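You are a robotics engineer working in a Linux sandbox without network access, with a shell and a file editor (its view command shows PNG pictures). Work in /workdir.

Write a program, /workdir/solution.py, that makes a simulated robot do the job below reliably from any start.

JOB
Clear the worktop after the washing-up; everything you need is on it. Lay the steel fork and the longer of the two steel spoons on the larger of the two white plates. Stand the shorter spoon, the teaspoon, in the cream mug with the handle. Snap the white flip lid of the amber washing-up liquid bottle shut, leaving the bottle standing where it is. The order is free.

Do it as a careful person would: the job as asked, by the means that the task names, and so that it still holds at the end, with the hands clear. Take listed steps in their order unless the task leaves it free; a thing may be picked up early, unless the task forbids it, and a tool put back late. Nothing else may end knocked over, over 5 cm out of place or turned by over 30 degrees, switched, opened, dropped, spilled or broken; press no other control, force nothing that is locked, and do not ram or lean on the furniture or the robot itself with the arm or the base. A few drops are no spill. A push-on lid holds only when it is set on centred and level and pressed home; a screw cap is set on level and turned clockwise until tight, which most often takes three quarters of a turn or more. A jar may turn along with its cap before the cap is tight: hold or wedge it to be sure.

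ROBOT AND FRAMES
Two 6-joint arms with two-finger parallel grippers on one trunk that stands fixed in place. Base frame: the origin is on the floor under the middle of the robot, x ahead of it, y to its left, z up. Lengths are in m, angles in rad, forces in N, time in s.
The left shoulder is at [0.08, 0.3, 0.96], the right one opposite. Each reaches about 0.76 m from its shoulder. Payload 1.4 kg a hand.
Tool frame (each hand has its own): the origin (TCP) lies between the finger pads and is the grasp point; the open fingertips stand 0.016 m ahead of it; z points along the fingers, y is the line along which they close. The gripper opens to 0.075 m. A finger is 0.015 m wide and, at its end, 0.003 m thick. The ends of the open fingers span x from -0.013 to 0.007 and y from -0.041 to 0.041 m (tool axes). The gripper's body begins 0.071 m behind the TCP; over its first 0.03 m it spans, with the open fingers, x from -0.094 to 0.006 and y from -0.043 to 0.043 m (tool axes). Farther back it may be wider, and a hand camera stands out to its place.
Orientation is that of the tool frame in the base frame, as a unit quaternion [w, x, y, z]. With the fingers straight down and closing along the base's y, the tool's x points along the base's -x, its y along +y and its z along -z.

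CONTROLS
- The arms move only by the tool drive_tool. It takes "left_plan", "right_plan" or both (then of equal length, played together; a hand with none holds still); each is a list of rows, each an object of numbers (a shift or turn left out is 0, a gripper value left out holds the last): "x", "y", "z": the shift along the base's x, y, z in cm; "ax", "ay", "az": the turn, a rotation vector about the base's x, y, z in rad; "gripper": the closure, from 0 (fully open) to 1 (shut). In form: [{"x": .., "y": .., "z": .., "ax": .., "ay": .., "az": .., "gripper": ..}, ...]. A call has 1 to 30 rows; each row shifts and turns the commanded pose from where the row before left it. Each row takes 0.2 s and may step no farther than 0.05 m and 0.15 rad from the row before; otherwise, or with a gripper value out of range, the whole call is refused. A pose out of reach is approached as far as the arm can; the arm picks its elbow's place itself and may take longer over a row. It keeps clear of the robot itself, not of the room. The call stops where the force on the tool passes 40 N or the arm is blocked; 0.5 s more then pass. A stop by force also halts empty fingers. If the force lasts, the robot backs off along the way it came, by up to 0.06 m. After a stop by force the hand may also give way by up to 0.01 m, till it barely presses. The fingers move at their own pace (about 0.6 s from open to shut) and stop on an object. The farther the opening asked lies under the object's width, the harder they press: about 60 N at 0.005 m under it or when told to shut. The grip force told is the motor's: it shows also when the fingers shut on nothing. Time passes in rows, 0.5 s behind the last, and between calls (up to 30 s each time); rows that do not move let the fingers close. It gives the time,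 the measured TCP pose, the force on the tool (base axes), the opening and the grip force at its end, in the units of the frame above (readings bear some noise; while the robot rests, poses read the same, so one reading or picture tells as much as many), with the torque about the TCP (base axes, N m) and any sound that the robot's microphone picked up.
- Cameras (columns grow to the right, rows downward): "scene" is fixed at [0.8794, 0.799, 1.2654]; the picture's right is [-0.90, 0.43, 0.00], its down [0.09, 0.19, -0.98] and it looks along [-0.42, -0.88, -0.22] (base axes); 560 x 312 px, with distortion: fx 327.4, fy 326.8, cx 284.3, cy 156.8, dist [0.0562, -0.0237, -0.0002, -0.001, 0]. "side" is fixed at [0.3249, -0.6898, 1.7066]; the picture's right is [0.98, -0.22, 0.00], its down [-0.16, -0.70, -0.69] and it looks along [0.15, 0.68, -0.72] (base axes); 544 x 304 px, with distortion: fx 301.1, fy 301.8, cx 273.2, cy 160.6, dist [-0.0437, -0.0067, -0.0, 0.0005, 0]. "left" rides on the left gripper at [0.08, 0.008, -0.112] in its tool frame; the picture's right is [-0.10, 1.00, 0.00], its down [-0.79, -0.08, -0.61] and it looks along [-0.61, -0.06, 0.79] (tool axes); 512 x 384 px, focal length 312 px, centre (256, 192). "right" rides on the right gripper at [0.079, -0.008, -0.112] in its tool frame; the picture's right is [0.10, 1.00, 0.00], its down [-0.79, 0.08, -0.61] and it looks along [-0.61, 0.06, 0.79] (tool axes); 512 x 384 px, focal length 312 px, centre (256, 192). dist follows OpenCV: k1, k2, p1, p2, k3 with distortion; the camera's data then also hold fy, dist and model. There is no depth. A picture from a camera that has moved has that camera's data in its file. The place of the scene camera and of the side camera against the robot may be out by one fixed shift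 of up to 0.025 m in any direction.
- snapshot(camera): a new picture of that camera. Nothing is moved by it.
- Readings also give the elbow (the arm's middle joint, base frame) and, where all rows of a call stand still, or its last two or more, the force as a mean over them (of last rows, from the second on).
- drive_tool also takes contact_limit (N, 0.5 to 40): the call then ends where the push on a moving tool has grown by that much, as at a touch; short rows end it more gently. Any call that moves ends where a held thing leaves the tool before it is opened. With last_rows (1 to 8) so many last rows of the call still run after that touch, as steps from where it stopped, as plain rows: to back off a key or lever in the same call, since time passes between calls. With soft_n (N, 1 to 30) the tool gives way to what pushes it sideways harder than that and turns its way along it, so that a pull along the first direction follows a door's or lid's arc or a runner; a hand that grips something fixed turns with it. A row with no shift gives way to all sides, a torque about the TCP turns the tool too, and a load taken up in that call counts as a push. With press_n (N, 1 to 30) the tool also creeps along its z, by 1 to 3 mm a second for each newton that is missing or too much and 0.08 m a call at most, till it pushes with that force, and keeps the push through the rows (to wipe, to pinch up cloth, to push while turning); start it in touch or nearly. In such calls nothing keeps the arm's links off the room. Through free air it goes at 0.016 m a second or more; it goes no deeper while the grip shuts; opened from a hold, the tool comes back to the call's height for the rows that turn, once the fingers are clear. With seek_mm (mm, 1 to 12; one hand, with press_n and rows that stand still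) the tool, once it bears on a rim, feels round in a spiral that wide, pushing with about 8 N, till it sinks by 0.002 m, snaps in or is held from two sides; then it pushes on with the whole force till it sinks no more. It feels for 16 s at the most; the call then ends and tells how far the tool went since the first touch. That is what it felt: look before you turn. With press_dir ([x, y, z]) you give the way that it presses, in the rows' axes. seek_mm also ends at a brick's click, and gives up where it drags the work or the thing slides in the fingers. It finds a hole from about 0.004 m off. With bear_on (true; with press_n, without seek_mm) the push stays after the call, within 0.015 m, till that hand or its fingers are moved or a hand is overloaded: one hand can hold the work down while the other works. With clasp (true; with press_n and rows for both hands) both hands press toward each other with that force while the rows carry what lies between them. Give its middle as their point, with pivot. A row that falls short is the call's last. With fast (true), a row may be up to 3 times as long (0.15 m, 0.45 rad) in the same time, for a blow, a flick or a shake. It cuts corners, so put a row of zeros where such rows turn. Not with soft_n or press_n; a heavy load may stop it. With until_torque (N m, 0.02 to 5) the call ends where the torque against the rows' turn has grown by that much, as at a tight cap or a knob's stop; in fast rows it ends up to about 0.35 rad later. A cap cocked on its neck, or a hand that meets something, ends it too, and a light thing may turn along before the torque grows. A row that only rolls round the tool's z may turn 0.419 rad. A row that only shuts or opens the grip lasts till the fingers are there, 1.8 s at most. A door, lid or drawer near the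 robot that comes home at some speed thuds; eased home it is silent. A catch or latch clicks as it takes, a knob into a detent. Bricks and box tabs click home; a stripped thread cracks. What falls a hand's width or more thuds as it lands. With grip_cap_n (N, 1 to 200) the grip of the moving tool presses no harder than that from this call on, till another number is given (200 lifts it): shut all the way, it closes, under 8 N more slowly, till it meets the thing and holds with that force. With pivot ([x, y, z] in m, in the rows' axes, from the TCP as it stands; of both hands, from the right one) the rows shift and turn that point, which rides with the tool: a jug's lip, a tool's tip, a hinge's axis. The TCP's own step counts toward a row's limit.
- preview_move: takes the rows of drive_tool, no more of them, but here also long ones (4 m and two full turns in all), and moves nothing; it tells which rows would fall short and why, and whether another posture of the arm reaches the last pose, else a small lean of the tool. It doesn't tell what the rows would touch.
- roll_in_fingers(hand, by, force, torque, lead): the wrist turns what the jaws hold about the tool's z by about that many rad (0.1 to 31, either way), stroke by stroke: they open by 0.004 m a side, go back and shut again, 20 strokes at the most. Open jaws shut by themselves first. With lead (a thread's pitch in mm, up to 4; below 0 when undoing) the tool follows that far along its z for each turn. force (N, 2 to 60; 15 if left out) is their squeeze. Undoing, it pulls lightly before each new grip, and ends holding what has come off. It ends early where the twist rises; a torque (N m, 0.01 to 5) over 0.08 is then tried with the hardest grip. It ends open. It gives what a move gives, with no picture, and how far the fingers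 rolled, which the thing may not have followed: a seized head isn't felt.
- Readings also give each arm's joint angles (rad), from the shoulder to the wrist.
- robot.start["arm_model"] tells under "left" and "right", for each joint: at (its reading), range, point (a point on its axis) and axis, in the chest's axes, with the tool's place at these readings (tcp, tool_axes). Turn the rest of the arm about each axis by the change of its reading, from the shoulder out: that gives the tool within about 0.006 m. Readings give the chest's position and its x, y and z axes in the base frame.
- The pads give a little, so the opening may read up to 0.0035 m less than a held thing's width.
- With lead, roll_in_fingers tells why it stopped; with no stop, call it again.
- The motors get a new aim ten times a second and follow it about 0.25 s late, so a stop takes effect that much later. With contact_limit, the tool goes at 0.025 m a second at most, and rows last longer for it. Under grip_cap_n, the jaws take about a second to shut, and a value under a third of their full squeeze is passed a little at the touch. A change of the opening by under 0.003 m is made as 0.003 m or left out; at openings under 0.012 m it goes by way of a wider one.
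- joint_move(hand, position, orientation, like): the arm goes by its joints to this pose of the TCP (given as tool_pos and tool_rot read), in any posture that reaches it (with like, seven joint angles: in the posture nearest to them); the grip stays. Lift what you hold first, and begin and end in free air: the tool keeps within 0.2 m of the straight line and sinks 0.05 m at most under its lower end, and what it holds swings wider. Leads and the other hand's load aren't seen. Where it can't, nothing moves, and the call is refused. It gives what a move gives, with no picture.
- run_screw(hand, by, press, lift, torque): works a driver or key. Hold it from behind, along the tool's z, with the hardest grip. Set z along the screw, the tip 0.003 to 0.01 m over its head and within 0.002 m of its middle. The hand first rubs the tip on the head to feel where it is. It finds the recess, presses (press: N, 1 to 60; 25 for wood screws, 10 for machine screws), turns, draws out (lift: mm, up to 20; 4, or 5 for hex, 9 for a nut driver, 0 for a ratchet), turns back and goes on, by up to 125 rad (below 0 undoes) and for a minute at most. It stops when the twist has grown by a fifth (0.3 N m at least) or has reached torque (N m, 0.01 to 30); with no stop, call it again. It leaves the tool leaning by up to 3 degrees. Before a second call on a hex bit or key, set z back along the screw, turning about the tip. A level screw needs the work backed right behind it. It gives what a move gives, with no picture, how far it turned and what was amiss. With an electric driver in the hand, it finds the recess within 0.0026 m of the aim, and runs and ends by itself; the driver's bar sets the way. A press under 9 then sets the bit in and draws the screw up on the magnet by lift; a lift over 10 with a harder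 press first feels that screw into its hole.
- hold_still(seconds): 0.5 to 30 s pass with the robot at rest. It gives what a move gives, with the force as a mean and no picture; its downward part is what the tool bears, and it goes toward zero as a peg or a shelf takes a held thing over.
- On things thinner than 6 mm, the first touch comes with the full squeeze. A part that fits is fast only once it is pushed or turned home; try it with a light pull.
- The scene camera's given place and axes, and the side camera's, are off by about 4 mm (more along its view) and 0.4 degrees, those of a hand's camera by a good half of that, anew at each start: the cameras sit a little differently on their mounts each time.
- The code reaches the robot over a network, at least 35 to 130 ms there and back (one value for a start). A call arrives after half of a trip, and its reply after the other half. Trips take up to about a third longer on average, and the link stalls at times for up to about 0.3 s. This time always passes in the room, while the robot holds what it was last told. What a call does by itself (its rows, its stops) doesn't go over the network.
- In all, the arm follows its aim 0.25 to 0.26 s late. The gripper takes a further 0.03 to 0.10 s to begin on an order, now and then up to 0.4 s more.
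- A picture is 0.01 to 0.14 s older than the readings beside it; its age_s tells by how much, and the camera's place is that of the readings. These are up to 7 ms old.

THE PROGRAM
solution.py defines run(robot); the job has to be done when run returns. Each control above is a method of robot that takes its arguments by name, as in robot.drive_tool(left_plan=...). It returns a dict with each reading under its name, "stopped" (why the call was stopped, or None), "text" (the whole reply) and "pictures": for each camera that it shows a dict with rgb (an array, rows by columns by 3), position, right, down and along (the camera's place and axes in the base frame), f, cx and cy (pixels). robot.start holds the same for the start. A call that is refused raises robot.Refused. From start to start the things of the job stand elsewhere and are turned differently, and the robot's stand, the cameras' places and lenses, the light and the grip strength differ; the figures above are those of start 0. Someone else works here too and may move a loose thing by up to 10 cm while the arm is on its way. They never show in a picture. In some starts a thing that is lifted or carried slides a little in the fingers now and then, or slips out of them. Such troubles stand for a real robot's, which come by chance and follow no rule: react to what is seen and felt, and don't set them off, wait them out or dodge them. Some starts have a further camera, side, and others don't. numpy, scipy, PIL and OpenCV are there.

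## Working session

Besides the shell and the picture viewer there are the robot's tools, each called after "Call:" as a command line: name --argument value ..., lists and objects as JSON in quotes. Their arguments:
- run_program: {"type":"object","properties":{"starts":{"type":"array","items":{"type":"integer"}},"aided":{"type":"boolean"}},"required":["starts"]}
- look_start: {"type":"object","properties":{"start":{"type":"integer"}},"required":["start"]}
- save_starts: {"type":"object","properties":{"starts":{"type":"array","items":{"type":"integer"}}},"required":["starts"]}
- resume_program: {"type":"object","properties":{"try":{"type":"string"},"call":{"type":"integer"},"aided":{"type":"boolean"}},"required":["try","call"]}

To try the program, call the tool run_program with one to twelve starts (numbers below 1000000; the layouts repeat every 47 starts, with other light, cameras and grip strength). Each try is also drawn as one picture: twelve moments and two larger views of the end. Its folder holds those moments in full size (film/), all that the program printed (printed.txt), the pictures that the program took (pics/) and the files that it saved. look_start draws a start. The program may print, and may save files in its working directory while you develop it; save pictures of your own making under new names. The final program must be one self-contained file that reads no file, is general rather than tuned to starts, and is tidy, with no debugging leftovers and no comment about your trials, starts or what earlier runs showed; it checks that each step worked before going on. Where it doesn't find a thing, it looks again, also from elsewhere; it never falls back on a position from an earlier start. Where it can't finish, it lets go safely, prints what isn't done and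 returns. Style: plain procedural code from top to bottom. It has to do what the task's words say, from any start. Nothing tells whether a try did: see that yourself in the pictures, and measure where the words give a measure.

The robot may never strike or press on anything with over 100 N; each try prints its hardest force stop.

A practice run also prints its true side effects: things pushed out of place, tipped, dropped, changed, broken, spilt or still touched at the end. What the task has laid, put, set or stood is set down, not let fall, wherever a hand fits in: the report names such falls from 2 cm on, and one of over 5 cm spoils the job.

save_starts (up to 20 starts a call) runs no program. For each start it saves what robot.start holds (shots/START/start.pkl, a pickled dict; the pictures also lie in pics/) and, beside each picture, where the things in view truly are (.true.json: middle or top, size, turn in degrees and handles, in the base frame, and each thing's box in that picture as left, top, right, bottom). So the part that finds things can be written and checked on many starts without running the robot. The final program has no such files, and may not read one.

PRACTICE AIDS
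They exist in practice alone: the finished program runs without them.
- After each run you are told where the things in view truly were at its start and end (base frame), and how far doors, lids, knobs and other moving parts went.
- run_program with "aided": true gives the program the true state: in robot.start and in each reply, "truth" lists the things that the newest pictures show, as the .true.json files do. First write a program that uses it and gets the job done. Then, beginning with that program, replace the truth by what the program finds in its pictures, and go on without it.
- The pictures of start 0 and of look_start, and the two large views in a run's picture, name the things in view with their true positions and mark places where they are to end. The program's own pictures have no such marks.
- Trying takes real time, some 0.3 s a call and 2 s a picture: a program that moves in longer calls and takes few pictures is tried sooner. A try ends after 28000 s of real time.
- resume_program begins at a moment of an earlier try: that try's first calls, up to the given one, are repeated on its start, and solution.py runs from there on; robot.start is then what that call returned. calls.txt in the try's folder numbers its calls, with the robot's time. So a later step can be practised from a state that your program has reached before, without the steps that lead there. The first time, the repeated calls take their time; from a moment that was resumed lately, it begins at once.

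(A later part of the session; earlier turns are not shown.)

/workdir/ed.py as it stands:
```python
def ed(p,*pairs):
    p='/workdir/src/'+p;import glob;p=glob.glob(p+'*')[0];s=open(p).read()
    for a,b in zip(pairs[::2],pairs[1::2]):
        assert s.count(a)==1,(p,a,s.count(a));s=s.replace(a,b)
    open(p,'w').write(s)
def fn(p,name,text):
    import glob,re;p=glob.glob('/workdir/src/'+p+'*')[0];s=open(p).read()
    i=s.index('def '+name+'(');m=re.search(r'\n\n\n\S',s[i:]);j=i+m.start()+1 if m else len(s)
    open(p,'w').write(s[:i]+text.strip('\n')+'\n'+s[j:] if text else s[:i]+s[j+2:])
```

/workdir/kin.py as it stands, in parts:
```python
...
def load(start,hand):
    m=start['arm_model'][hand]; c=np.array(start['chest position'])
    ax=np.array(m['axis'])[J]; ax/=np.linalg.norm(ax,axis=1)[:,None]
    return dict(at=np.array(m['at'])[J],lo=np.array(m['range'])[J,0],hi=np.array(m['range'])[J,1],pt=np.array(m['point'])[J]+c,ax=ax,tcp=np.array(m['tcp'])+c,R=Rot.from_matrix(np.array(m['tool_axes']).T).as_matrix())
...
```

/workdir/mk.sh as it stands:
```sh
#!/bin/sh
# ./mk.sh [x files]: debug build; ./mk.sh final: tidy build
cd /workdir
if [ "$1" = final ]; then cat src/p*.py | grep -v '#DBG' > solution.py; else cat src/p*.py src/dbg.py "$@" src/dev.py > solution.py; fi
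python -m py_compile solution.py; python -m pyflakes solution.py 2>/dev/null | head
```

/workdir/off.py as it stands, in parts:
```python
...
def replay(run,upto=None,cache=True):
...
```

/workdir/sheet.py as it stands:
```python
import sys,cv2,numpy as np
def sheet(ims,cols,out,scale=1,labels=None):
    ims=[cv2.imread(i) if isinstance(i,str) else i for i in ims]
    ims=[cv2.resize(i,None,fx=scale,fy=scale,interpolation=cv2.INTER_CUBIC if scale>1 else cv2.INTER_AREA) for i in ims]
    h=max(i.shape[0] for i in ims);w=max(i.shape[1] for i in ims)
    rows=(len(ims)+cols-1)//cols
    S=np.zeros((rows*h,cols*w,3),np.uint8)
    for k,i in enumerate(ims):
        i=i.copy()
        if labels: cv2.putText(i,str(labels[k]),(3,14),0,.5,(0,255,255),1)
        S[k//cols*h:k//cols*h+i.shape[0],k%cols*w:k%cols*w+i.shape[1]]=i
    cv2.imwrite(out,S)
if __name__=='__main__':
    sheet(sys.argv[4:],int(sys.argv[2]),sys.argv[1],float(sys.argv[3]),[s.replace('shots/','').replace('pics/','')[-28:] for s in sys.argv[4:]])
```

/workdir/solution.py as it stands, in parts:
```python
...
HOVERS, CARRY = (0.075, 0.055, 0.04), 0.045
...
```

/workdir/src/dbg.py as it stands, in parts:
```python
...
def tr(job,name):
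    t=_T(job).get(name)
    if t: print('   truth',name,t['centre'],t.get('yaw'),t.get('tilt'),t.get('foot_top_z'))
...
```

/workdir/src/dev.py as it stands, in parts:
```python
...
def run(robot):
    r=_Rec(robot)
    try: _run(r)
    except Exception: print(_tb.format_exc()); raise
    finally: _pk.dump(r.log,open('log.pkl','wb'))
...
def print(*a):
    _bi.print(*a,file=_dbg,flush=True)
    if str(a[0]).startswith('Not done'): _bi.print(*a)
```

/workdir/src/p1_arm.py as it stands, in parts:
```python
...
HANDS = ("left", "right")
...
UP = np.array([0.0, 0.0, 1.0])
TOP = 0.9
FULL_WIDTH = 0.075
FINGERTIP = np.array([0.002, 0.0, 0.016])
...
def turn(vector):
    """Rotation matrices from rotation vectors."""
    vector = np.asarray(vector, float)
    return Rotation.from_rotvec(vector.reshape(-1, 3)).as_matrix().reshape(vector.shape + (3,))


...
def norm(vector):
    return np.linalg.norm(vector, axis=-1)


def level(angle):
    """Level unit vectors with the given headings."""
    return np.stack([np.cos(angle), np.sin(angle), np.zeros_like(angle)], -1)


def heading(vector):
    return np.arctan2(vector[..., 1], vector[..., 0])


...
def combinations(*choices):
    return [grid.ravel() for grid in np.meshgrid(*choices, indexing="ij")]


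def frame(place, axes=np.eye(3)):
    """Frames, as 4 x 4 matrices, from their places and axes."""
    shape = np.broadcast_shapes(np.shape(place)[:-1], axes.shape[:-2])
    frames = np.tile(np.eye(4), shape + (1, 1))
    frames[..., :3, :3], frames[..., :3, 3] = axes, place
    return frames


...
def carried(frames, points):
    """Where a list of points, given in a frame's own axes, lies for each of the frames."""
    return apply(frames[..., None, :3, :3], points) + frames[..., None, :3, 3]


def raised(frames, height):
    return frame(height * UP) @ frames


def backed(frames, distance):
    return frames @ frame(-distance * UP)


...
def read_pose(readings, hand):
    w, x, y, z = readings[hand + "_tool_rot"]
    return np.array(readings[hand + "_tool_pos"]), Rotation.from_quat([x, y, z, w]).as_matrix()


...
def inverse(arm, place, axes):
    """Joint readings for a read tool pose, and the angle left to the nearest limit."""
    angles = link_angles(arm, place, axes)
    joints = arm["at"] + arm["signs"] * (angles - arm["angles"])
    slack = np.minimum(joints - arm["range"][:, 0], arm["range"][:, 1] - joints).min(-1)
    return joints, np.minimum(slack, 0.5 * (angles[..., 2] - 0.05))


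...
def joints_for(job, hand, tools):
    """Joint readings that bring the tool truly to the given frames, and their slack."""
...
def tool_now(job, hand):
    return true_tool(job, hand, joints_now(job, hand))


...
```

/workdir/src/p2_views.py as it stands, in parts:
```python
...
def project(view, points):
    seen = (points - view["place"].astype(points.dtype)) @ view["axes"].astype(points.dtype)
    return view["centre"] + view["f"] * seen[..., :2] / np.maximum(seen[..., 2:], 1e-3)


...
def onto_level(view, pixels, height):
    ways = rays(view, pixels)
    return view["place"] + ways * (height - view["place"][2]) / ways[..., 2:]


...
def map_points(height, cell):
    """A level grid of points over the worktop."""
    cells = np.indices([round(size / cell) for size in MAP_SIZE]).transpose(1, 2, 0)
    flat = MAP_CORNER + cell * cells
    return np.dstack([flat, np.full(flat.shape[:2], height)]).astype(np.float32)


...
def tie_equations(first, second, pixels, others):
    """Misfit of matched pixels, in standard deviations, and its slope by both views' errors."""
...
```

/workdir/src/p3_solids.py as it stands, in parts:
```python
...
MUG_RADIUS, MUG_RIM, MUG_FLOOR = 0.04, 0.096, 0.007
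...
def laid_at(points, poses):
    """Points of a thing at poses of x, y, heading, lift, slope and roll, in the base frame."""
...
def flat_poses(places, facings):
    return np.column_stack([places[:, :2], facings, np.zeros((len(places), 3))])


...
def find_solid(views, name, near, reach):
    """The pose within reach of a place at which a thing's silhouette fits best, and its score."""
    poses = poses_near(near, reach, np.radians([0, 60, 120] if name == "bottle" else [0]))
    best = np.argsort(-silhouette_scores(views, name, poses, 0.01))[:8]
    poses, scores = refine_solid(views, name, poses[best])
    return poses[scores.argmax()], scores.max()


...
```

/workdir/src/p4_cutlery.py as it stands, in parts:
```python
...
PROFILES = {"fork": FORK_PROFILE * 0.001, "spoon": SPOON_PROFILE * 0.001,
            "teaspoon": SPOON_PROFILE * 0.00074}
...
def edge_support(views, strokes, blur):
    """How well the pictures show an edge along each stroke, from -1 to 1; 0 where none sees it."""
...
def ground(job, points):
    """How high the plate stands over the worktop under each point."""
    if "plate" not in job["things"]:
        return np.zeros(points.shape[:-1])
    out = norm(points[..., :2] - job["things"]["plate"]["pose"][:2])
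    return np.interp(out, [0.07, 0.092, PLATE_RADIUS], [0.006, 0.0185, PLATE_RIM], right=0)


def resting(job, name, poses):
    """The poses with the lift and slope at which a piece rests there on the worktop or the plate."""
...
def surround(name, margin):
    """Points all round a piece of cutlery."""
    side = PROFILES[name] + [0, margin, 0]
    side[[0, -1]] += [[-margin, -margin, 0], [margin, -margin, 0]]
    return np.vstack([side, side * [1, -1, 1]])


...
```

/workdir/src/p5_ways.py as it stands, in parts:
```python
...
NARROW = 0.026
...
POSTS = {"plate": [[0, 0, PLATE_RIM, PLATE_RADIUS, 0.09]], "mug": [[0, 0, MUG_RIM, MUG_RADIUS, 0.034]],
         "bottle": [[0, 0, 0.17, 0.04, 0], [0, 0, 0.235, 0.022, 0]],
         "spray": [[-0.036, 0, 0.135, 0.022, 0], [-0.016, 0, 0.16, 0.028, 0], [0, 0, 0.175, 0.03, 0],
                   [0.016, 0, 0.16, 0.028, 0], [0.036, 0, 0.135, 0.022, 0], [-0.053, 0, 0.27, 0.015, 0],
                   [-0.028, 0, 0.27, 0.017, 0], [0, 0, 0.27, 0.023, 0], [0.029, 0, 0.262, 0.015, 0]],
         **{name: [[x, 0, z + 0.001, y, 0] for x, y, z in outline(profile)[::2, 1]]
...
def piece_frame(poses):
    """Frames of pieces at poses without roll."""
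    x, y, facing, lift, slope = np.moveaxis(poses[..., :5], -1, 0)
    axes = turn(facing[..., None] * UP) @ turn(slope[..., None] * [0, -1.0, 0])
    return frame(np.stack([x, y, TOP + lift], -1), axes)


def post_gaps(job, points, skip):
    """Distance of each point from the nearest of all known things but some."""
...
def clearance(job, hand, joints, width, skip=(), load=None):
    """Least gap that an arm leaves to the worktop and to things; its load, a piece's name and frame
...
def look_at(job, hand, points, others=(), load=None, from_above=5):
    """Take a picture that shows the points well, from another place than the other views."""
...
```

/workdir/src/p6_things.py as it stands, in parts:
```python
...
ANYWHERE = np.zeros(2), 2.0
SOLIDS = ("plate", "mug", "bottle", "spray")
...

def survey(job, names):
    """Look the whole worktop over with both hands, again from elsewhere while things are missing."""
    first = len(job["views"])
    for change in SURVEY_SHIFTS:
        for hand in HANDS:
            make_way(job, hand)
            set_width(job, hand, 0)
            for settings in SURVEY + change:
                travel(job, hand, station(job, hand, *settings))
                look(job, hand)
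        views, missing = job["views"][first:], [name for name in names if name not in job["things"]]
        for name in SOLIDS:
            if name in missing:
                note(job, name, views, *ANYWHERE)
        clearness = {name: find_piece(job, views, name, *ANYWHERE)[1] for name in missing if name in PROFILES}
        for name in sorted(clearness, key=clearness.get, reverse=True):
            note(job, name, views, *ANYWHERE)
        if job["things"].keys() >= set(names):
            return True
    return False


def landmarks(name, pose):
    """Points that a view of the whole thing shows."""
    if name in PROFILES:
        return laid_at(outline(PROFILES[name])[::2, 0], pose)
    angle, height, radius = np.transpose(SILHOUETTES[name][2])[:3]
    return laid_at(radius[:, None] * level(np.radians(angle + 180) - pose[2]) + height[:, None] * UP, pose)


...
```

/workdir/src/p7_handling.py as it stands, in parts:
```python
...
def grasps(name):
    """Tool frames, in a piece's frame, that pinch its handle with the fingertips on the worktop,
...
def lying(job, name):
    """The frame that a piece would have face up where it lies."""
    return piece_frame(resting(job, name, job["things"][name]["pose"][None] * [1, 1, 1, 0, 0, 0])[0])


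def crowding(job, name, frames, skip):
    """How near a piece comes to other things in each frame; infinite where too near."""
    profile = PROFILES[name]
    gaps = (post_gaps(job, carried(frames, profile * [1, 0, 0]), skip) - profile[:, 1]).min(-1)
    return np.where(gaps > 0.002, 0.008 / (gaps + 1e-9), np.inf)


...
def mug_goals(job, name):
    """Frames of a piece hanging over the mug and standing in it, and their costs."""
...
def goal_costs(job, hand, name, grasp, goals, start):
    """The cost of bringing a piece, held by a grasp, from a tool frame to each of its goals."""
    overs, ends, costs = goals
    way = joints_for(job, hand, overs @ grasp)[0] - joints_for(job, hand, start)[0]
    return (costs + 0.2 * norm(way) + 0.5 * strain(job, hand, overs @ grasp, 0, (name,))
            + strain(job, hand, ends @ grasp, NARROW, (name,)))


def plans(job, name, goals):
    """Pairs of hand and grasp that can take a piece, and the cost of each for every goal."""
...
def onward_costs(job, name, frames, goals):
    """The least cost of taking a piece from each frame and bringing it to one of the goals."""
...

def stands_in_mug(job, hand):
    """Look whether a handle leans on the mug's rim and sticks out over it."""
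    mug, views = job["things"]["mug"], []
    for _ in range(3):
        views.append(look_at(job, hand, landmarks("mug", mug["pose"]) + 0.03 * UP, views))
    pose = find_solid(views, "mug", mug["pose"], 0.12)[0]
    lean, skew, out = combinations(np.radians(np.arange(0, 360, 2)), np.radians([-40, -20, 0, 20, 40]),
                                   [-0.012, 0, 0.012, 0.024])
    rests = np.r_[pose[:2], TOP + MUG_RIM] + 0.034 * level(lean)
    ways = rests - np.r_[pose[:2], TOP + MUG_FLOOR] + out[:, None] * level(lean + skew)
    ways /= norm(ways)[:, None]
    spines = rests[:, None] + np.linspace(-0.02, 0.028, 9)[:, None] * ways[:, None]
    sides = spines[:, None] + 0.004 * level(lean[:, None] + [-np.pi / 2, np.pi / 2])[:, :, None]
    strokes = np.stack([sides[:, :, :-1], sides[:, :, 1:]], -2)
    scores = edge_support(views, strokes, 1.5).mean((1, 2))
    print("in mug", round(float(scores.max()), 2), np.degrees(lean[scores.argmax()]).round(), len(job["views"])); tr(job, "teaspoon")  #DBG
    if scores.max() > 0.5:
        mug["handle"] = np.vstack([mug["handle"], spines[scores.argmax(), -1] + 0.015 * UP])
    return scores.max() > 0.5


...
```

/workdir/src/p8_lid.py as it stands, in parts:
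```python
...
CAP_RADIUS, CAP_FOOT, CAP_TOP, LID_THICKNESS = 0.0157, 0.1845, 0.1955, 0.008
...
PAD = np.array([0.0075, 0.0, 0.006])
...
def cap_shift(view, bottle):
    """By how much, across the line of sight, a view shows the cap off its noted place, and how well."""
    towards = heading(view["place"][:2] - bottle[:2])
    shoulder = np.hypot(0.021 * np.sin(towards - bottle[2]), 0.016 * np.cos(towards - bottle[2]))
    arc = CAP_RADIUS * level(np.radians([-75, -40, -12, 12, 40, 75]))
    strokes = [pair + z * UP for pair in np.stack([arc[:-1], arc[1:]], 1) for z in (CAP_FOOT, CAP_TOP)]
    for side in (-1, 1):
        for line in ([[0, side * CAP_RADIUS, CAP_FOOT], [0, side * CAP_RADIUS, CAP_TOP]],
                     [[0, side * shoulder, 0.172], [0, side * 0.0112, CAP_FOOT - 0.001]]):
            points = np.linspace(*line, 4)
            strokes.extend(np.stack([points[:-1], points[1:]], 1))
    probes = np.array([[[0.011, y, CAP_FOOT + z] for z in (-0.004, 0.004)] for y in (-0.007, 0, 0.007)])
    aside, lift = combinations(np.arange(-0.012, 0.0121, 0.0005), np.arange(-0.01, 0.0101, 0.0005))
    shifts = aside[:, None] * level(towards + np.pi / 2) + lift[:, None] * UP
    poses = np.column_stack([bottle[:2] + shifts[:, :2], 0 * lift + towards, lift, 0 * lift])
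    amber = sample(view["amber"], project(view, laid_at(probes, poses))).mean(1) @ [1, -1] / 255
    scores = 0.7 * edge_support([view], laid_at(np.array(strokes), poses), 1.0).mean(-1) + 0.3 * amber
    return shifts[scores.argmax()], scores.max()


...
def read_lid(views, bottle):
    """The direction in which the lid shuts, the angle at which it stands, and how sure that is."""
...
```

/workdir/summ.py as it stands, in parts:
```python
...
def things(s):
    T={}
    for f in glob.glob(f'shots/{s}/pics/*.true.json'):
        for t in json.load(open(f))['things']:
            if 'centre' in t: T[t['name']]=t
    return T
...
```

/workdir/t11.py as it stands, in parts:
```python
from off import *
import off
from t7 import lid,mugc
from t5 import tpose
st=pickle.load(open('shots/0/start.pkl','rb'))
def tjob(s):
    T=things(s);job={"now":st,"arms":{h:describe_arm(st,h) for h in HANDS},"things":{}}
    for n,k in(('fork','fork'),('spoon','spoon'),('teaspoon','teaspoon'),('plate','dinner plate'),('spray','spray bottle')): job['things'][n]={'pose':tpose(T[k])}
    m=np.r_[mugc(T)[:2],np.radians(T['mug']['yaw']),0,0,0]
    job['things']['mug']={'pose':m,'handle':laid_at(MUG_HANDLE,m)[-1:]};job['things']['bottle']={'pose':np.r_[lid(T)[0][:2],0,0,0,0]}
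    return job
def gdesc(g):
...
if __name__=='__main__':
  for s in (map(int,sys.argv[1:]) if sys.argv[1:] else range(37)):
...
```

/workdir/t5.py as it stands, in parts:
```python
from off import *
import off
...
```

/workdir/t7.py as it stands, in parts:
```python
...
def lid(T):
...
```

View /workdir/v/a.png

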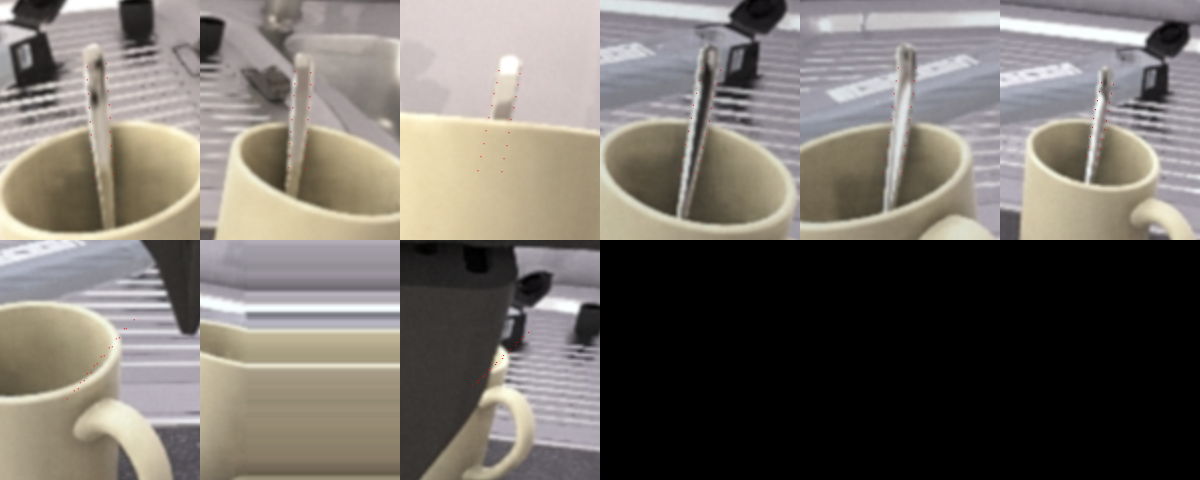

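```bash
cd /workdir && python - <<'EOF'
from ed import *
s=open('src/p4_cutlery.py').read()
s+='''

def find_leaning_handle(views, mug):
    """The top of the spoon handle that best fits leaning on the mug's rim from inside, and its score."""
    middle = np.r_[mug[:2], TOP + MUG_RIM]
    lean, skew, out = combinations(np.radians(np.arange(0, 360, 1.5)), np.radians(np.arange(-45, 46, 15)),
                                   [-0.012, 0, 0.012, 0.024])
    rests = middle + 0.034 * level(lean)
    ways = rests - np.r_[mug[:2], TOP + MUG_FLOOR] + out[:, None] * level(lean + skew)
    spines = rests[:, None] + np.linspace(-0.05, 0.025, 13)[:, None] * (ways / norm(ways)[:, None])[:, None]
    widths = np.linspace(0.0023, 0.0045, 13)[:, None] * level(lean[:, None, None] + [[-np.pi / 2], [np.pi / 2]])
    sides = spines[:, None] + widths
    strokes, total, count = np.stack([sides[:, :, :-1], sides[:, :, 1:]], -2), 0, 8
    for view in views:
        through = onto_level(view, project(view, strokes[..., 0, :]), middle[2])
        shown = (strokes[..., 0, 2] > middle[2]) | (norm(through - middle) < 0.035)
        total += (shown * edge_support([view], strokes, 0.6)).sum((1, 2))
        count += shown.sum((1, 2))
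    return spines[np.argmax(total / count), -1], np.max(total / count)
'''
open('src/p4_cutlery.py','w').write(s)
fn('p7','stands_in_mug','''
def stands_in_mug(job, hand):
    """Look whether a spoon stands in the mug."""
    mug, views = job["things"]["mug"], []
    for count in range(5):
        views.append(look_at(job, hand, landmarks("mug", mug["pose"]) + 0.02 * UP, views))
        if count >= 2:
            mug["pose"] = find_solid(views, "mug", mug["pose"], 0.12)[0]
            top, score = find_leaning_handle(views, mug["pose"])
            print("in mug", round(float(score), 2), top, len(job["views"])); tr(job, "teaspoon")  #DBG
            if score > 0.28:
                mug["handle"] = np.vstack([mug["handle"], top + 0.015 * UP])
                return True
    return False
''')
ed('p6','def survey(job, names):','def survey(job, wanted):','again from elsewhere while things are missing','again from elsewhere while wanted things are missing',
'''        views, missing = job["views"][first:], [name for name in names if name not in job["things"]]
        for name in SOLIDS:
            if name in missing:''','''        views = job["views"][first:]
        for name in SOLIDS:
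            if name not in job["things"]:''','for name in missing if name in PROFILES}','for name in PROFILES if name not in job["things"]}','set(names)','set(wanted)')
EOF
cat > t20.py <<'EOF'
from off import *
for r,kk in(('runs/009_start2',((94,95,96),(97,98,99),(63,68,6),(6,7,11))),('runs/009_start4',((67,68,69),(70,71,72),(62,60,7),(6,7,10)))):
  V=replay(r)['views']
  for ks in kk:
    vs=[V[k] for k in ks];pose,s=find_solid(vs,'mug',*ANYWHERE);print(r,ks,find_leaning_handle(vs,pose))
EOF
python t20.py; ./mk.sh
```

```text
runs/009_start2 (94, 95, 96) (array([ 0.534, -0.478,  1.018]), np.float64(0.4446231670528605))
runs/009_start2 (97, 98, 99) (array([ 0.528, -0.477,  1.02 ]), np.float64(0.46060878497607655))
runs/009_start2 (63, 68, 6) (array([ 0.525, -0.457,  1.02 ]), np.float64(0.08338207972732892))
runs/009_start2 (6, 7, 11) (array([ 0.485, -0.425,  1.017]), np.float64(0.06009557927750967))
runs/009_start4 (67, 68, 69) (array([ 0.647, -0.33 ,  1.017]), np.float64(0.5369673156011677))
runs/009_start4 (70, 71, 72) (array([ 0.648, -0.33 ,  1.017]), np.float64(0.4171813967412892))
runs/009_start4 (62, 60, 7) (array([ 0.581, -0.365,  1.017]), np.float64(0.03188490719481159))
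runs/009_start4 (6, 7, 10) (array([ 0.598, -0.363,  1.02 ]), np.float64(0.048223891409805465))
```

Call:
run_program --starts '[2,4,27,23]' --aided true

```text
start 2: the program crashed; ended at 90 s after 42 calls; force stops 0; side effects: none; picture: runs/010_start2/film.png
truly, at the start (base frame, m): fork middle [0.441, 0.251, 0.911], turned -86.0 degrees; dinner plate middle [0.439, 0.001, 0.912], turned -180.0 degrees; spoon middle [0.337, 0.297, 0.909], turned -91.0 degrees; teaspoon middle [0.401, -0.2, 0.907], turned 178.0 degrees; mug top [0.488, -0.472, 0.907], turned -101.0 degrees; flip lid of the washing-up liquid middle [0.679, -0.024, 1.113], turned to 70.0 degrees (shut 0.0, open 150.0); spray bottle middle [0.45, 0.453, 1.035], turned -90.0 degrees; mug middle [0.485, -0.49, 0.947], turned -101.0 degrees; side plate middle [0.66, 0.405, 0.91], turned -90.0 degrees; top drawer unit drawer middle [0.625, 0.24, 0.777], slid to 0.0 (shut 0.0, open 0.665); sponge middle [0.66, 0.09, 0.916]
truly, at the end (base frame, m): fork middle [0.441, 0.251, 0.911], turned -86.0 degrees; dinner plate middle [0.439, 0.001, 0.912], turned -180.0 degrees; spoon middle [0.337, 0.297, 0.909], turned -91.0 degrees; teaspoon middle [0.401, -0.2, 0.907], turned 178.0 degrees; mug top [0.488, -0.472, 0.907], turned -101.0 degrees; flip lid of the washing-up liquid middle [0.679, -0.024, 1.113], turned to 70.0 degrees (shut 0.0, open 150.0); spray bottle middle [0.45, 0.453, 1.035], turned -90.0 degrees; washing-up liquid cap middle [0.665, -0.023, 1.091], turned -95.0 degrees; washing-up liquid middle [0.665, -0.023, 0.997], turned -95.0 degrees; mug middle [0.485, -0.49, 0.947], turned -101.0 degrees; middle cupboard drawer middle [0.625, -0.32, 0.777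], slid to 0.0 (shut 0.0, open 0.665); fresh-water tank middle [0.79, -0.357, 0.906], turned 126.0 degrees; measuring beaker middle [0.8, -0.015, 0.953], turned -90.0 degrees; sponge middle [0.66, 0.09, 0.916]
truly, parts that move: flip lid of the washing-up liquid turns from 0 (shut) to 150 (open) degrees: 70 at the start, 70 to 70 on the way, 70 at the end; top drawer unit drawer slides from 0 (shut) to 665 (open) mm: 0 at the start, 0 to 0 on the way, 0 at the end; spray bottle trigger turns from 0 (shut) to 20 (open) degrees: -0 at the start, -0 to -0 on the way, -0 at the end; middle cupboard drawer slides from 0 (shut) to 665 (open) mm: 0 at the start, 0 to 0 on the way, 0 at the end
Traceback (most recent call last):
  File "solution.py", line 1469, in run
    try: _run(r)
         ~~~~^^^
  File "solution.py", line 1415, in run
    done = {"the lid is shut": shut_lid(job)}
                               ~~~~~~~~^^^^^
  File "solution.py", line 1388, in shut_lid
    seen_direction, angle, sureness = read_lid(views, bottle["pose"])
                                      ~~~~~~~~^^^^^^^^^^^^^^^^^^^^^^^
  File "solution.py", line 1302, in read_lid
    offset, fit = cap_shift(view, bottle)
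                  ~~~~~~~~~^^^^^^^^^^^^^^
  File "solution.py", line 1279, in cap_shift
    amber = sample(view["amber"], project(view, laid_at(probes, poses))).mean(1) @ [1, -1] / 255
                                                ~~~~~~~^^^^^^^^^^^^^^^
  File "solution.py", line 514, in laid_at
    x, y, facing, lift, slope, roll = (np.float32(column).reshape(column.shape + (1,) * (points.ndim - 1))
    ^^^^^^^^^^^^^^^^^^^^^^^^^^^^^^^
ValueError: not enough values to unpack (expected 6, got 5)

start 4: the program crashed; ended at 89 s after 42 calls; force stops 0; side effects: none; picture: runs/010_start4/film.png
truly, at the start (base frame, m): fork middle [0.575, 0.301, 0.911], turned -90.0 degrees; dinner plate middle [0.55, 0.067, 0.912], turned -90.0 degrees; spoon middle [0.54, 0.33, 0.909], turned -90.0 degrees; teaspoon middle [0.585, -0.14, 0.907], turned 138.0 degrees; mug top [0.601, -0.322, 0.907], turned -130.0 degrees; flip lid of the washing-up liquid middle [0.724, -0.018, 1.113], turned to 70.0 degrees (shut 0.0, open 150.0); mug middle [0.589, -0.336, 0.947], turned -130.0 degrees; spray bottle middle [0.55, 0.503, 1.035], turned -90.0 degrees; top drawer unit drawer middle [0.725, 0.29, 0.777], slid to 0.0 (shut 0.0, open 0.665); middle cupboard drawer middle [0.725, -0.27, 0.777], slid to 0.0 (shut 0.0, open 0.665)
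truly, at the end (base frame, m): fork middle [0.575, 0.301, 0.911], turned -90.0 degrees; dinner plate middle [0.55, 0.067, 0.912], turned -90.0 degrees; spoon middle [0.54, 0.33, 0.909], turned -90.0 degrees; teaspoon middle [0.585, -0.14, 0.907], turned 138.0 degrees; mug top [0.601, -0.322, 0.907], turned -130.0 degrees; flip lid of the washing-up liquid middle [0.724, -0.018, 1.113], turned to 70.0 degrees (shut 0.0, open 150.0); washing-up liquid cap middle [0.737, -0.013, 1.091], turned 112.0 degrees; spray bottle middle [0.55, 0.503, 1.035], turned -90.0 degrees; spray bottle trigger middle [0.55, 0.539, 1.125], turned to -0.0 degrees (shut 0.0, open 20.0); washing-up liquid middle [0.737, -0.013, 0.997], turned 112.0 degrees; mug middle [0.589, -0.336, 0.947], turned -130.0 degrees
truly, parts that move: flip lid of the washing-up liquid turns from 0 (shut) to 150 (open) degrees: 70 at the start, 70 to 70 on the way, 70 at the end; top drawer unit drawer slides from 0 (shut) to 665 (open) mm: 0 at the start, 0 to 0 on the way, 0 at the end; middle cupboard drawer slides from 0 (shut) to 665 (open) mm: 0 at the start, 0 to 0 on the way, 0 at the end; spray bottle trigger turns from 0 (shut) to 20 (open) degrees: -0 at the start, -0 to -0 on the way, -0 at the end
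Traceback (most recent call last):
  File "solution.py", line 1469, in run
    try: _run(r)
         ~~~~^^^
  File "solution.py", line 1415, in run
    done = {"the lid is shut": shut_lid(job)}
                               ~~~~~~~~^^^^^
  File "solution.py", line 1388, in shut_lid
    seen_direction, angle, sureness = read_lid(views, bottle["pose"])
                                      ~~~~~~~~^^^^^^^^^^^^^^^^^^^^^^^
  File "solution.py", line 1302, in read_lid
    offset, fit = cap_shift(view, bottle)
                  ~~~~~~~~~^^^^^^^^^^^^^^
  File "solution.py", line 1279, in cap_shift
    amber = sample(view["amber"], project(view, laid_at(probes, poses))).mean(1) @ [1, -1] / 255
                                                ~~~~~~~^^^^^^^^^^^^^^^
  File "solution.py", line 514, in laid_at
    x, y, facing, lift, slope, roll = (np.float32(column).reshape(column.shape + (1,) * (points.ndim - 1))
    ^^^^^^^^^^^^^^^^^^^^^^^^^^^^^^^
ValueError: not enough values to unpack (expected 6, got 5)

start 27: the program crashed; ended at 92 s after 42 calls; force stops 0; side effects: none; picture: runs/010_start27/film.png
truly, at the start (base frame, m): fork middle [0.463, 0.285, 0.911], turned -8.0 degrees; dinner plate middle [0.5, 0.067, 0.912], turned -90.0 degrees; spoon middle [0.573, 0.425, 0.909], turned -90.0 degrees; teaspoon middle [0.412, -0.275, 0.907], turned 59.0 degrees; mug top [0.53, -0.296, 0.907], turned -49.0 degrees; flip lid of the washing-up liquid middle [0.745, 0.009, 1.113], turned to 70.0 degrees (shut 0.0, open 150.0); mug middle [0.542, -0.309, 0.947], turned -49.0 degrees; spray bottle middle [0.5, 0.503, 1.035], turned -90.0 degrees; middle cupboard drawer middle [0.675, -0.27, 0.777], slid to 0.0 (shut 0.0, open 0.665); top drawer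 unit drawer middle [0.675, 0.29, 0.777], slid to 0.0 (shut 0.0, open 0.665); spray bottle trigger middle [0.5, 0.539, 1.125], turned to -0.0 degrees (shut 0.0, open 20.0); side plate middle [0.71, 0.455, 0.91], turned -90.0 degrees; sponge middle [0.71, 0.14, 0.916]
truly, at the end (base frame, m): fork middle [0.463, 0.285, 0.911], turned -8.0 degrees; dinner plate middle [0.5, 0.067, 0.912], turned -90.0 degrees; spoon middle [0.573, 0.425, 0.909], turned -90.0 degrees; teaspoon middle [0.412, -0.275, 0.907], turned 59.0 degrees; mug top [0.53, -0.296, 0.907], turned -49.0 degrees; flip lid of the washing-up liquid middle [0.745, 0.009, 1.113], turned to 70.0 degrees (shut 0.0, open 150.0); washing-up liquid cap middle [0.736, -0.003, 1.091], turned -36.0 degrees; mug middle [0.542, -0.309, 0.947], turned -49.0 degrees; washing-up liquid middle [0.736, -0.003, 0.997], turned -36.0 degrees; sponge middle [0.71, 0.14, 0.916]
truly, parts that move: flip lid of the washing-up liquid turns from 0 (shut) to 150 (open) degrees: 70 at the start, 70 to 70 on the way, 70 at the end; middle cupboard drawer slides from 0 (shut) to 665 (open) mm: 0 at the start, 0 to 0 on the way, 0 at the end; top drawer unit drawer slides from 0 (shut) to 665 (open) mm: 0 at the start, 0 to 0 on the way, 0 at the end; spray bottle trigger turns from 0 (shut) to 20 (open) degrees: -0 at the start, -0 to -0 on the way, -0 at the end
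Traceback (most recent call last):
  File "solution.py", line 1469, in run
    try: _run(r)
         ~~~~^^^
  File "solution.py", line 1415, in run
    done = {"the lid is shut": shut_lid(job)}
                               ~~~~~~~~^^^^^
  File "solution.py", line 1388, in shut_lid
    seen_direction, angle, sureness = read_lid(views, bottle["pose"])
                                      ~~~~~~~~^^^^^^^^^^^^^^^^^^^^^^^
  File "solution.py", line 1302, in read_lid
    offset, fit = cap_shift(view, bottle)
                  ~~~~~~~~~^^^^^^^^^^^^^^
  File "solution.py", line 1279, in cap_shift
    amber = sample(view["amber"], project(view, laid_at(probes, poses))).mean(1) @ [1, -1] / 255
                                                ~~~~~~~^^^^^^^^^^^^^^^
  File "solution.py", line 514, in laid_at
    x, y, facing, lift, slope, roll = (np.float32(column).reshape(column.shape + (1,) * (points.ndim - 1))
    ^^^^^^^^^^^^^^^^^^^^^^^^^^^^^^^
ValueError: not enough values to unpack (expected 6, got 5)

start 23: the program crashed; ended at 90 s after 42 calls; force stops 0; side effects: none; picture: runs/010_start23/film.png
truly, at the start (base frame, m): fork middle [0.662, 0.439, 0.911], turned -5.0 degrees; dinner plate middle [0.529, 0.181, 0.912], turned 171.0 degrees; spoon middle [0.444, 0.495, 0.909], turned -108.0 degrees; teaspoon middle [0.614, -0.054, 0.908], turned -178.0 degrees; mug top [0.55, -0.22, 0.907], turned 115.0 degrees; flip lid of the washing-up liquid middle [0.757, 0.144, 1.113], turned to 70.0 degrees (shut 0.0, open 150.0); mug middle [0.542, -0.204, 0.947], turned 115.0 degrees; spray bottle middle [0.55, 0.653, 1.035], turned -90.0 degrees
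truly, at the end (base frame, m): fork middle [0.662, 0.439, 0.911], turned -5.0 degrees; dinner plate middle [0.529, 0.181, 0.912], turned 171.0 degrees; spoon middle [0.444, 0.495, 0.909], turned -108.0 degrees; teaspoon middle [0.614, -0.054, 0.908], turned -178.0 degrees; mug top [0.55, -0.22, 0.907], turned 115.0 degrees; flip lid of the washing-up liquid middle [0.757, 0.144, 1.113], turned to 70.0 degrees (shut 0.0, open 150.0); washing-up liquid cap middle [0.764, 0.157, 1.091], turned 150.0 degrees; washing-up liquid middle [0.764, 0.157, 0.997], turned 150.0 degrees; mug middle [0.542, -0.204, 0.947], turned 115.0 degrees; sponge middle [0.76, 0.29, 0.916]
truly, parts that move: flip lid of the washing-up liquid turns from 0 (shut) to 150 (open) degrees: 70 at the start, 70 to 70 on the way, 70 at the end; spray bottle trigger turns from 0 (shut) to 20 (open) degrees: -0 at the start, -0 to -0 on the way, -0 at the end; middle cupboard drawer slides from 0 (shut) to 665 (open) mm: 0 at the start, 0 to 0 on the way, 0 at the end; tank lid turns from 0 (shut) to 160 (open) degrees: 141.2 at the start, 141.2 to 141.2 on the way, 141.2 at the end; top drawer unit drawer slides from 0 (shut) to 665 (open) mm: 0 at the start, 0 to 0 on the way, 0 at the end
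Traceback (most recent call last):
  File "solution.py", line 1469, in run
    try: _run(r)
         ~~~~^^^
  File "solution.py", line 1415, in run
    done = {"the lid is shut": shut_lid(job)}
                               ~~~~~~~~^^^^^
  File "solution.py", line 1388, in shut_lid
    seen_direction, angle, sureness = read_lid(views, bottle["pose"])
                                      ~~~~~~~~^^^^^^^^^^^^^^^^^^^^^^^
  File "solution.py", line 1302, in read_lid
    offset, fit = cap_shift(view, bottle)
                  ~~~~~~~~~^^^^^^^^^^^^^^
  File "solution.py", line 1279, in cap_shift
    amber = sample(view["amber"], project(view, laid_at(probes, poses))).mean(1) @ [1, -1] / 255
                                                ~~~~~~~^^^^^^^^^^^^^^^
  File "solution.py", line 514, in laid_at
    x, y, facing, lift, slope, roll = (np.float32(column).reshape(column.shape + (1,) * (points.ndim - 1))
    ^^^^^^^^^^^^^^^^^^^^^^^^^^^^^^^
ValueError: not enough values to unpack (expected 6, got 5)
```

```bash
cd /workdir && python - <<'EOF'
from ed import *
ed('p8','0 * lift + towards, lift, 0 * lift])','0 * lift + towards, lift, 0 * lift, 0 * lift])')
ed('p7','score > 0.28','score > 0.22')
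EOF
cat > dry.py <<'EOF'
# dry.py [-r] layouts: control flow + planning with perfect kinematics and stubbed vision; -r = random extra shifts of the pieces
import off
from off import *
from t11 import tjob
import builtins
def dry(s,seed=None,verbose=False):
    W=tjob(s)['things'];T=things(s);from t7 import lid
    start=pickle.load(open(f'shots/{s}/start.pkl','rb'));out=[];edge=W['spray']['pose'][0]-.13;J={}
    if seed is not None:
        rng=np.random.default_rng(seed*100+s)
        for n in PROFILES:
            for _ in range(200):
                p=W[n]['pose']+np.r_[rng.uniform(-.07,.07,2),rng.uniform(-3.2,3.2),0,0,0];pts=laid_at(surround(n,.005),p)
                if pts[:,0].min()>edge and (pts[:,0]<edge+np.where(pts[:,1]<W['spray']['pose'][1]-.45,.22,.27)).all() and crowding({'things':W},n,piece_frame(p[None]),(n,))[0]<1: W[n]['pose']=p;break
    P0={n:W[n]['pose'][:3].round(2).tolist() for n in PROFILES}
    class R:
        Refused=KeyError;held=None;lid=70;truth={};log=[0]
        def __init__(r): r.start=start;r.s={k:v for k,v in start.items()}
        def drive_tool(r,**k):
            (key,rows),=[(a,b) for a,b in k.items() if 'plan' in a];h=key[:-5];p,a=read_pose(r.s,h);r.s=dict(r.s,stopped=None,heard=None);arm=J['arms'][h] if J else None
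            for w in rows:
                d=np.array([w.get(c,0) for c in 'xyz'])/100;t=np.array([w.get(c,0) for c in('ax','ay','az')]);assert norm(d)<=.05 and norm(t)<=.15
                p=p+d;a=turn(t)@a
                if arm and inverse(arm,p,a)[1]<-.01: out.append('LIMIT')
                if 'gripper' in w:
                    assert 0<=w['gripper']<=1
                    wd=(1-w['gripper'])*.075
                    if wd>.005 and r.held:
                        f=frame(p,a)@r.held[1];n=r.held[0];r.held=None
                        if abs(f[2,0])>.7: W.pop(n)
                        else: W[n]['pose']=resting({'things':W},n,flat_poses(f[None,:2,3],[heading(f[:3,0])]))[0]
                    if wd==0 and not r.held and r.s[h+'_width']>0:
                        for n in PROFILES.keys()&W.keys():
                            q=carried(np.linalg.inv(piece_frame(W[n]['pose']))@frame(p,a),FINGERTIP[None])[0]
                            if abs(q[0])<.06 and abs(q[1])<.012 and q[2]<.004: r.held=n,np.linalg.inv(backed(frame(p,a),.006))@piece_frame(W[n]['pose'])
                    r.s[h+'_width']=.007 if r.held and wd==0 else wd
            cap=np.r_[W['bottle']['pose'][:2],TOP+CAP_TOP]
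            if r.lid and norm(carried(frame(p,a),PAD[None])[0]-cap-.004*UP)<.012 and carried(frame(p,a),PAD[None])[0,2]<cap[2]+.009: r.lid=0;r.s['heard']='click'
            r.s[h+'_tool_pos']=p;r.s[h+'_tool_rot']=Rotation.from_matrix(a).as_quat()[[3,0,1,2]];return r.s
    r=R()
    def look(job,hand):
        J.update(job);arm=job['arms'][hand];t=tool_now(job,hand)
        v={'hand':hand,'rgb':np.zeros((384,512,3),np.uint8),'f':312.,'centre':np.float32([256,192]),'place':carried(t,arm['camera'][None])[0],'axes':t[:3,:3]@arm['camera_axes']};job['views'].append(v);return v
    def note(job,n,views,*a):
        if n in W: job['things'][n]=dict(W[n],views=[]);return True
    g=map_points(TOP,.025).reshape(-1,3);g=g[(g[:,0]>edge+.015)&(g[:,0]<edge+np.where(g[:,1]<W['spray']['pose'][1]-.55,.2,.24))]
    def travel(job,hand,tool,load=None):
        ok=TR(job,hand,tool,load)
        if not ok: out.append('NOWAY:'+sys._getframe(1).f_code.co_name)
        return ok
    def pr(*a):
        if verbose: builtins.print(*a)
        if a[0]=='==': out.append(f'{a[1][:2]} {a[2][0]} {a[3]} {str(a[4])[0]};')
        if str(a[0]).startswith('Not'): out.append(' '.join(a).upper())
    vars(off).update(look=look,note=note,confirm=lambda *a:True,find_piece=lambda *a:(0,1),find_solid=lambda v,n,*a:(W[n]['pose'],1),print=pr,travel=travel,
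        known_worktop=lambda job:g[post_gaps({'things':{k:v for k,v in W.items() if k not in PROFILES}},g,())*(ground(job,g)==0)>.015],
        find_leaning_handle=lambda v,m:(np.r_[m[0]+.045,m[1],1.02],float('teaspoon' not in W)),cap_shift=lambda *a:(np.zeros(3),1),read_lid=lambda *a:(lid(T)[1],np.radians(r.lid),1))
    off.run(r);o=' '.join(dict.fromkeys(out) if 'LIMIT' in out else out);return o+(str(P0) if 'NOT' in o and seed is not None else '')
TR=off.travel
if __name__=='__main__':
    A=sys.argv[1:];seed=int(A.pop(0)[2:]) if A and A[0].startswith('-r') else None
    for s in (map(int,A) if A else range(37)):
        o=dry(s,seed,len(A)==1)
        if A or any(w in o for w in('NO','LIMIT')): print(s,o,flush=True)
EOF
python - <<'EOF'
from ed import *
fn('p7','worktop_goals','''
def known_worktop(job):
    """Spots at which the speckle has tied two views, and which thus lie on the worktop."""
    views, spots = job["views"], [np.zeros((1, 3))]
    for a, b, pixels, others in job["ties"]:
        sound = norm(tie_equations(views[a], views[b], pixels, others)[0]) < 3
        spots.append(onto_level(views[a], pixels[sound], TOP))
    return np.vstack(spots)


def worktop_goals(job, name, near):
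    """Frames of a piece over and on free parts of the worktop near a place, and their costs."""
    x, y, facing = combinations(np.arange(-0.12, 0.13, 0.04), np.arange(-0.2, 0.21, 0.05), np.arange(0, 360, 20))
    ends = piece_frame(flat_poses(near[:2] + np.column_stack([x, y]), np.radians(facing)))
    off_worktop = KDTree(known_worktop(job)).query(carried(ends, surround(name, 0.01) * [1, 1, 0]))[0].max(-1)
    costs = np.where(off_worktop < 0.025, 4 * np.hypot(x, y) + 2 * crowding(job, name, ends, (name,)), np.inf)
    keep = np.argsort(costs)[:min(400, np.isfinite(costs).sum() + 1)]
    return raised(ends[keep], CARRY), ends[keep], costs[keep]
''')
EOF
cat > t21.py <<'EOF'
from off import *
r='runs/010_start23';job=replay(r);V=job['views'];b=find_solid(V,'bottle',*ANYWHERE)[0];print(read_lid(V[12:],b),len(known_worktop(job)))
EOF
python t21.py; time python dry.py 2 4 27 23
```

```text
(np.float64(1.1519173063162575), np.float64(1.1344640137963142), np.float64(0.37770524143717815)) 713
2 fo l B t20 b-4 s-14 p; sp l B t20 b0 s-11 p; te r B t-0 b0 s-23 m;
4 fo l B t20 b-15 s-14 p; sp l B t30 b-15 s-11 p; te r B t30 b9 s-12 N; te r B t-10 b4 s-17 m;
27 fo l H t20 b0 s-14 p; sp l B t40 b-9 s18 p; te r B t-10 b0 s-25 m;
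23 fo l H t40 b4 s-15 p; sp l B t20 b0 s-11 p; NOT DONE: THE TEASPOON IS IN THE MUG
real	0m24.600s
user	0m24.596s
sys	0m0.196s
```

```bash
cd /workdir && (python dry.py -r1 > /tmp/b.txt 2>&1 &); time python dry.py; sleep 20; cat /tmp/b.txt
```

```text
23 fo l H t40 b4 s-15 p; sp l B t20 b0 s-11 p; NOT DONE: THE TEASPOON IS IN THE MUG
real	3m43.627s
user	3m37.275s
sys	0m0.570s
```

```bash
cd /workdir && cat /tmp/b.txt; pgrep -f dry.py; cat > t18.py <<'EOF'
from t11 import *
job=tjob(int(sys.argv[1]));n=sys.argv[2];ch,aw=grasps(n);tools=lying(job,n)@ch
for h in HANDS:
  R=[]
  for nm,tl,w,sk in(('grip',tools,NARROW,(n,)),('hover',backed(tools,.04),FULL_WIDTH,()),('lift',raised(tools,CARRY),0,(n,))):
    q,sl=joints_for(job,h,tl);g=clearance(job,h,q,w,sk);R.append(np.c_[sl,g])
  R=np.stack(R,1)
  for k in np.argsort(-np.minimum(R[:,:,0].min(1),10*R[:,:,1].min(1)))[:5]: print(h,gdesc(ch[k]),R[k].ravel().round(3))
EOF
python t18.py 23 teaspoon
```

```text
4413
left B t40 b-15 [-0.025  0.016 -0.025  0.017 -0.025  0.054]
left B t40 b-22 [-0.025  0.019  0.177  0.014 -0.025  0.058]
left B t40 b-4 [-0.025  0.01  -0.025  0.011 -0.025  0.046]
left B t30 b0 [-0.025  0.01  -0.025 -0.    -0.025  0.03 ]
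left B t30 b-4 [-0.025  0.011 -0.025 -0.001 -0.025  0.036]
right B t40 b15 [0.294 0.023 0.374 0.02  0.17  0.058]
right B t40 b22 [0.296 0.021 0.386 0.014 0.179 0.054]
right B t40 b22 [0.326 0.021 0.409 0.014 0.222 0.055]
right B t40 b22 [0.353 0.021 0.432 0.014 0.259 0.051]
right B t40 b15 [0.261 0.023 0.349 0.02  0.112 0.061]
```

```bash
cd /workdir && cat /tmp/b.txt; cat > t22.py <<'EOF'
from t11 import *
job=tjob(23);n='teaspoon';W=job['things'];edge=.42
g=map_points(TOP,.025).reshape(-1,3);g=g[(g[:,0]>edge+.015)&(g[:,0]<edge+.2)]
real=known_worktop(replay('runs/010_start23'))
for spots in (g,real):
    off.known_worktop=lambda job:spots
    o,e,c=worktop_goals(job,n,W[n]['pose']);on=onward_costs(job,n,e,mug_goals(job,n));P,C=plans(job,n,(o,e,c));C=C.min(0)
    print(len(c),np.isfinite(on).sum(),np.isfinite(C).sum(),np.isfinite(C+on).sum())
    for k in np.argsort(on)[:6]: print(e[k,:2,3],np.degrees(heading(e[k,:3,0])).round(),c[k].round(1),on[k].round(1),C[k].round(1))
ch,aw=grasps(n);G=mug_goals(job,n)
for h in HANDS:
    pl=aw+[goal_costs(job,h,n,x,G,G[0]@x).min() for x in ch];print(h,[(gdesc(ch[k]),pl[k].round(1).item()) for k in np.argsort(pl)[:40:2]])
im=np.zeros((300,800,3),np.uint8)
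for p in real: cv2.circle(im,(int(400-p[1]*500),int(300-(p[0]-.26)*500)),2,(255,255,255),-1)
for nm,t in W.items():
    for x,y,z,r,_ in POSTS[nm]:
        p=laid_at(np.array([[x,y,z]]),t['pose'])[0];cv2.circle(im,(int(400-p[1]*500),int(300-(p[0]-.26)*500)),int(r*500),(0,0,255),1)
cv2.line(im,(0,220),(800,220),(0,255,0));cv2.imwrite('v/a.png',im)
EOF
python t22.py
```

```text
85 7 13 0
[ 0.534 -0.104] -40.0 1.1 3.5 inf
[ 0.534 -0.054] -40.0 0.6 4.1 inf
[ 0.494 -0.254] 100.0 2.7 4.4 inf
[ 0.494 -0.254] -60.0 1.7 4.8 inf
[ 0.534 -0.004] 40.0 2.2 5.8 inf
[ 0.494 -0.104] -100.0 2.1 6.6 inf
36 5 3 0
[ 0.494 -0.054] -40.0 0.8 3.4 inf
[ 0.494 -0.254] 100.0 2.7 4.4 inf
[ 0.494 -0.254] -60.0 1.7 4.8 inf
[ 0.494 -0.104] -100.0 2.1 6.6 inf
[ 0.494 -0.054] -100.0 1.0 7.2 inf
[ 0.494 -0.104] 180.0 0.9 inf inf
left [('B t-10 b0', 3.0), ('B t-10 b-4', 3.1), ('B t-10 b9', 3.7), ('B t-10 b4', 4.0), ('B t-0 b0', 4.4), ('B t0 b4', 4.5), ('B t0 b4', 4.5), ('B t-10 b-9', 4.6), ('B t-10 b-15', 5.0), ('B t-0 b-9', 5.1), ('B t-10 b15', 5.9), ('B t0 b15', 6.4), ('B t-10 b22', 7.4), ('B t-10 b22', 8.3), ('B t0 b22', 8.8), ('B t20 b-4', inf), ('B t20 b4', inf), ('B t20 b15', inf), ('B t30 b-22', inf), ('B t10 b0', inf)]
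right [('B t-30 b0', 2.1), ('B t-20 b0', 2.2), ('B t-30 b-4', 2.3), ('B t-10 b0', 2.3), ('B t-20 b4', 2.3), ('B t-20 b4', 2.4), ('B t-10 b4', 2.5), ('B t-10 b-4', 2.5), ('B t-10 b0', 2.5), ('B t-30 b-4', 2.6), ('B t-20 b0', 2.7), ('B t-10 b4', 2.7), ('B t-0 b-4', 2.8), ('B t-20 b4', 2.9), ('B t-30 b-9', 2.9), ('B t-30 b0', 2.9), ('B t-20 b9', 3.0), ('B t0 b4', 3.0), ('B t-20 b-9', 3.0), ('B t-30 b-4', 3.1)]
```

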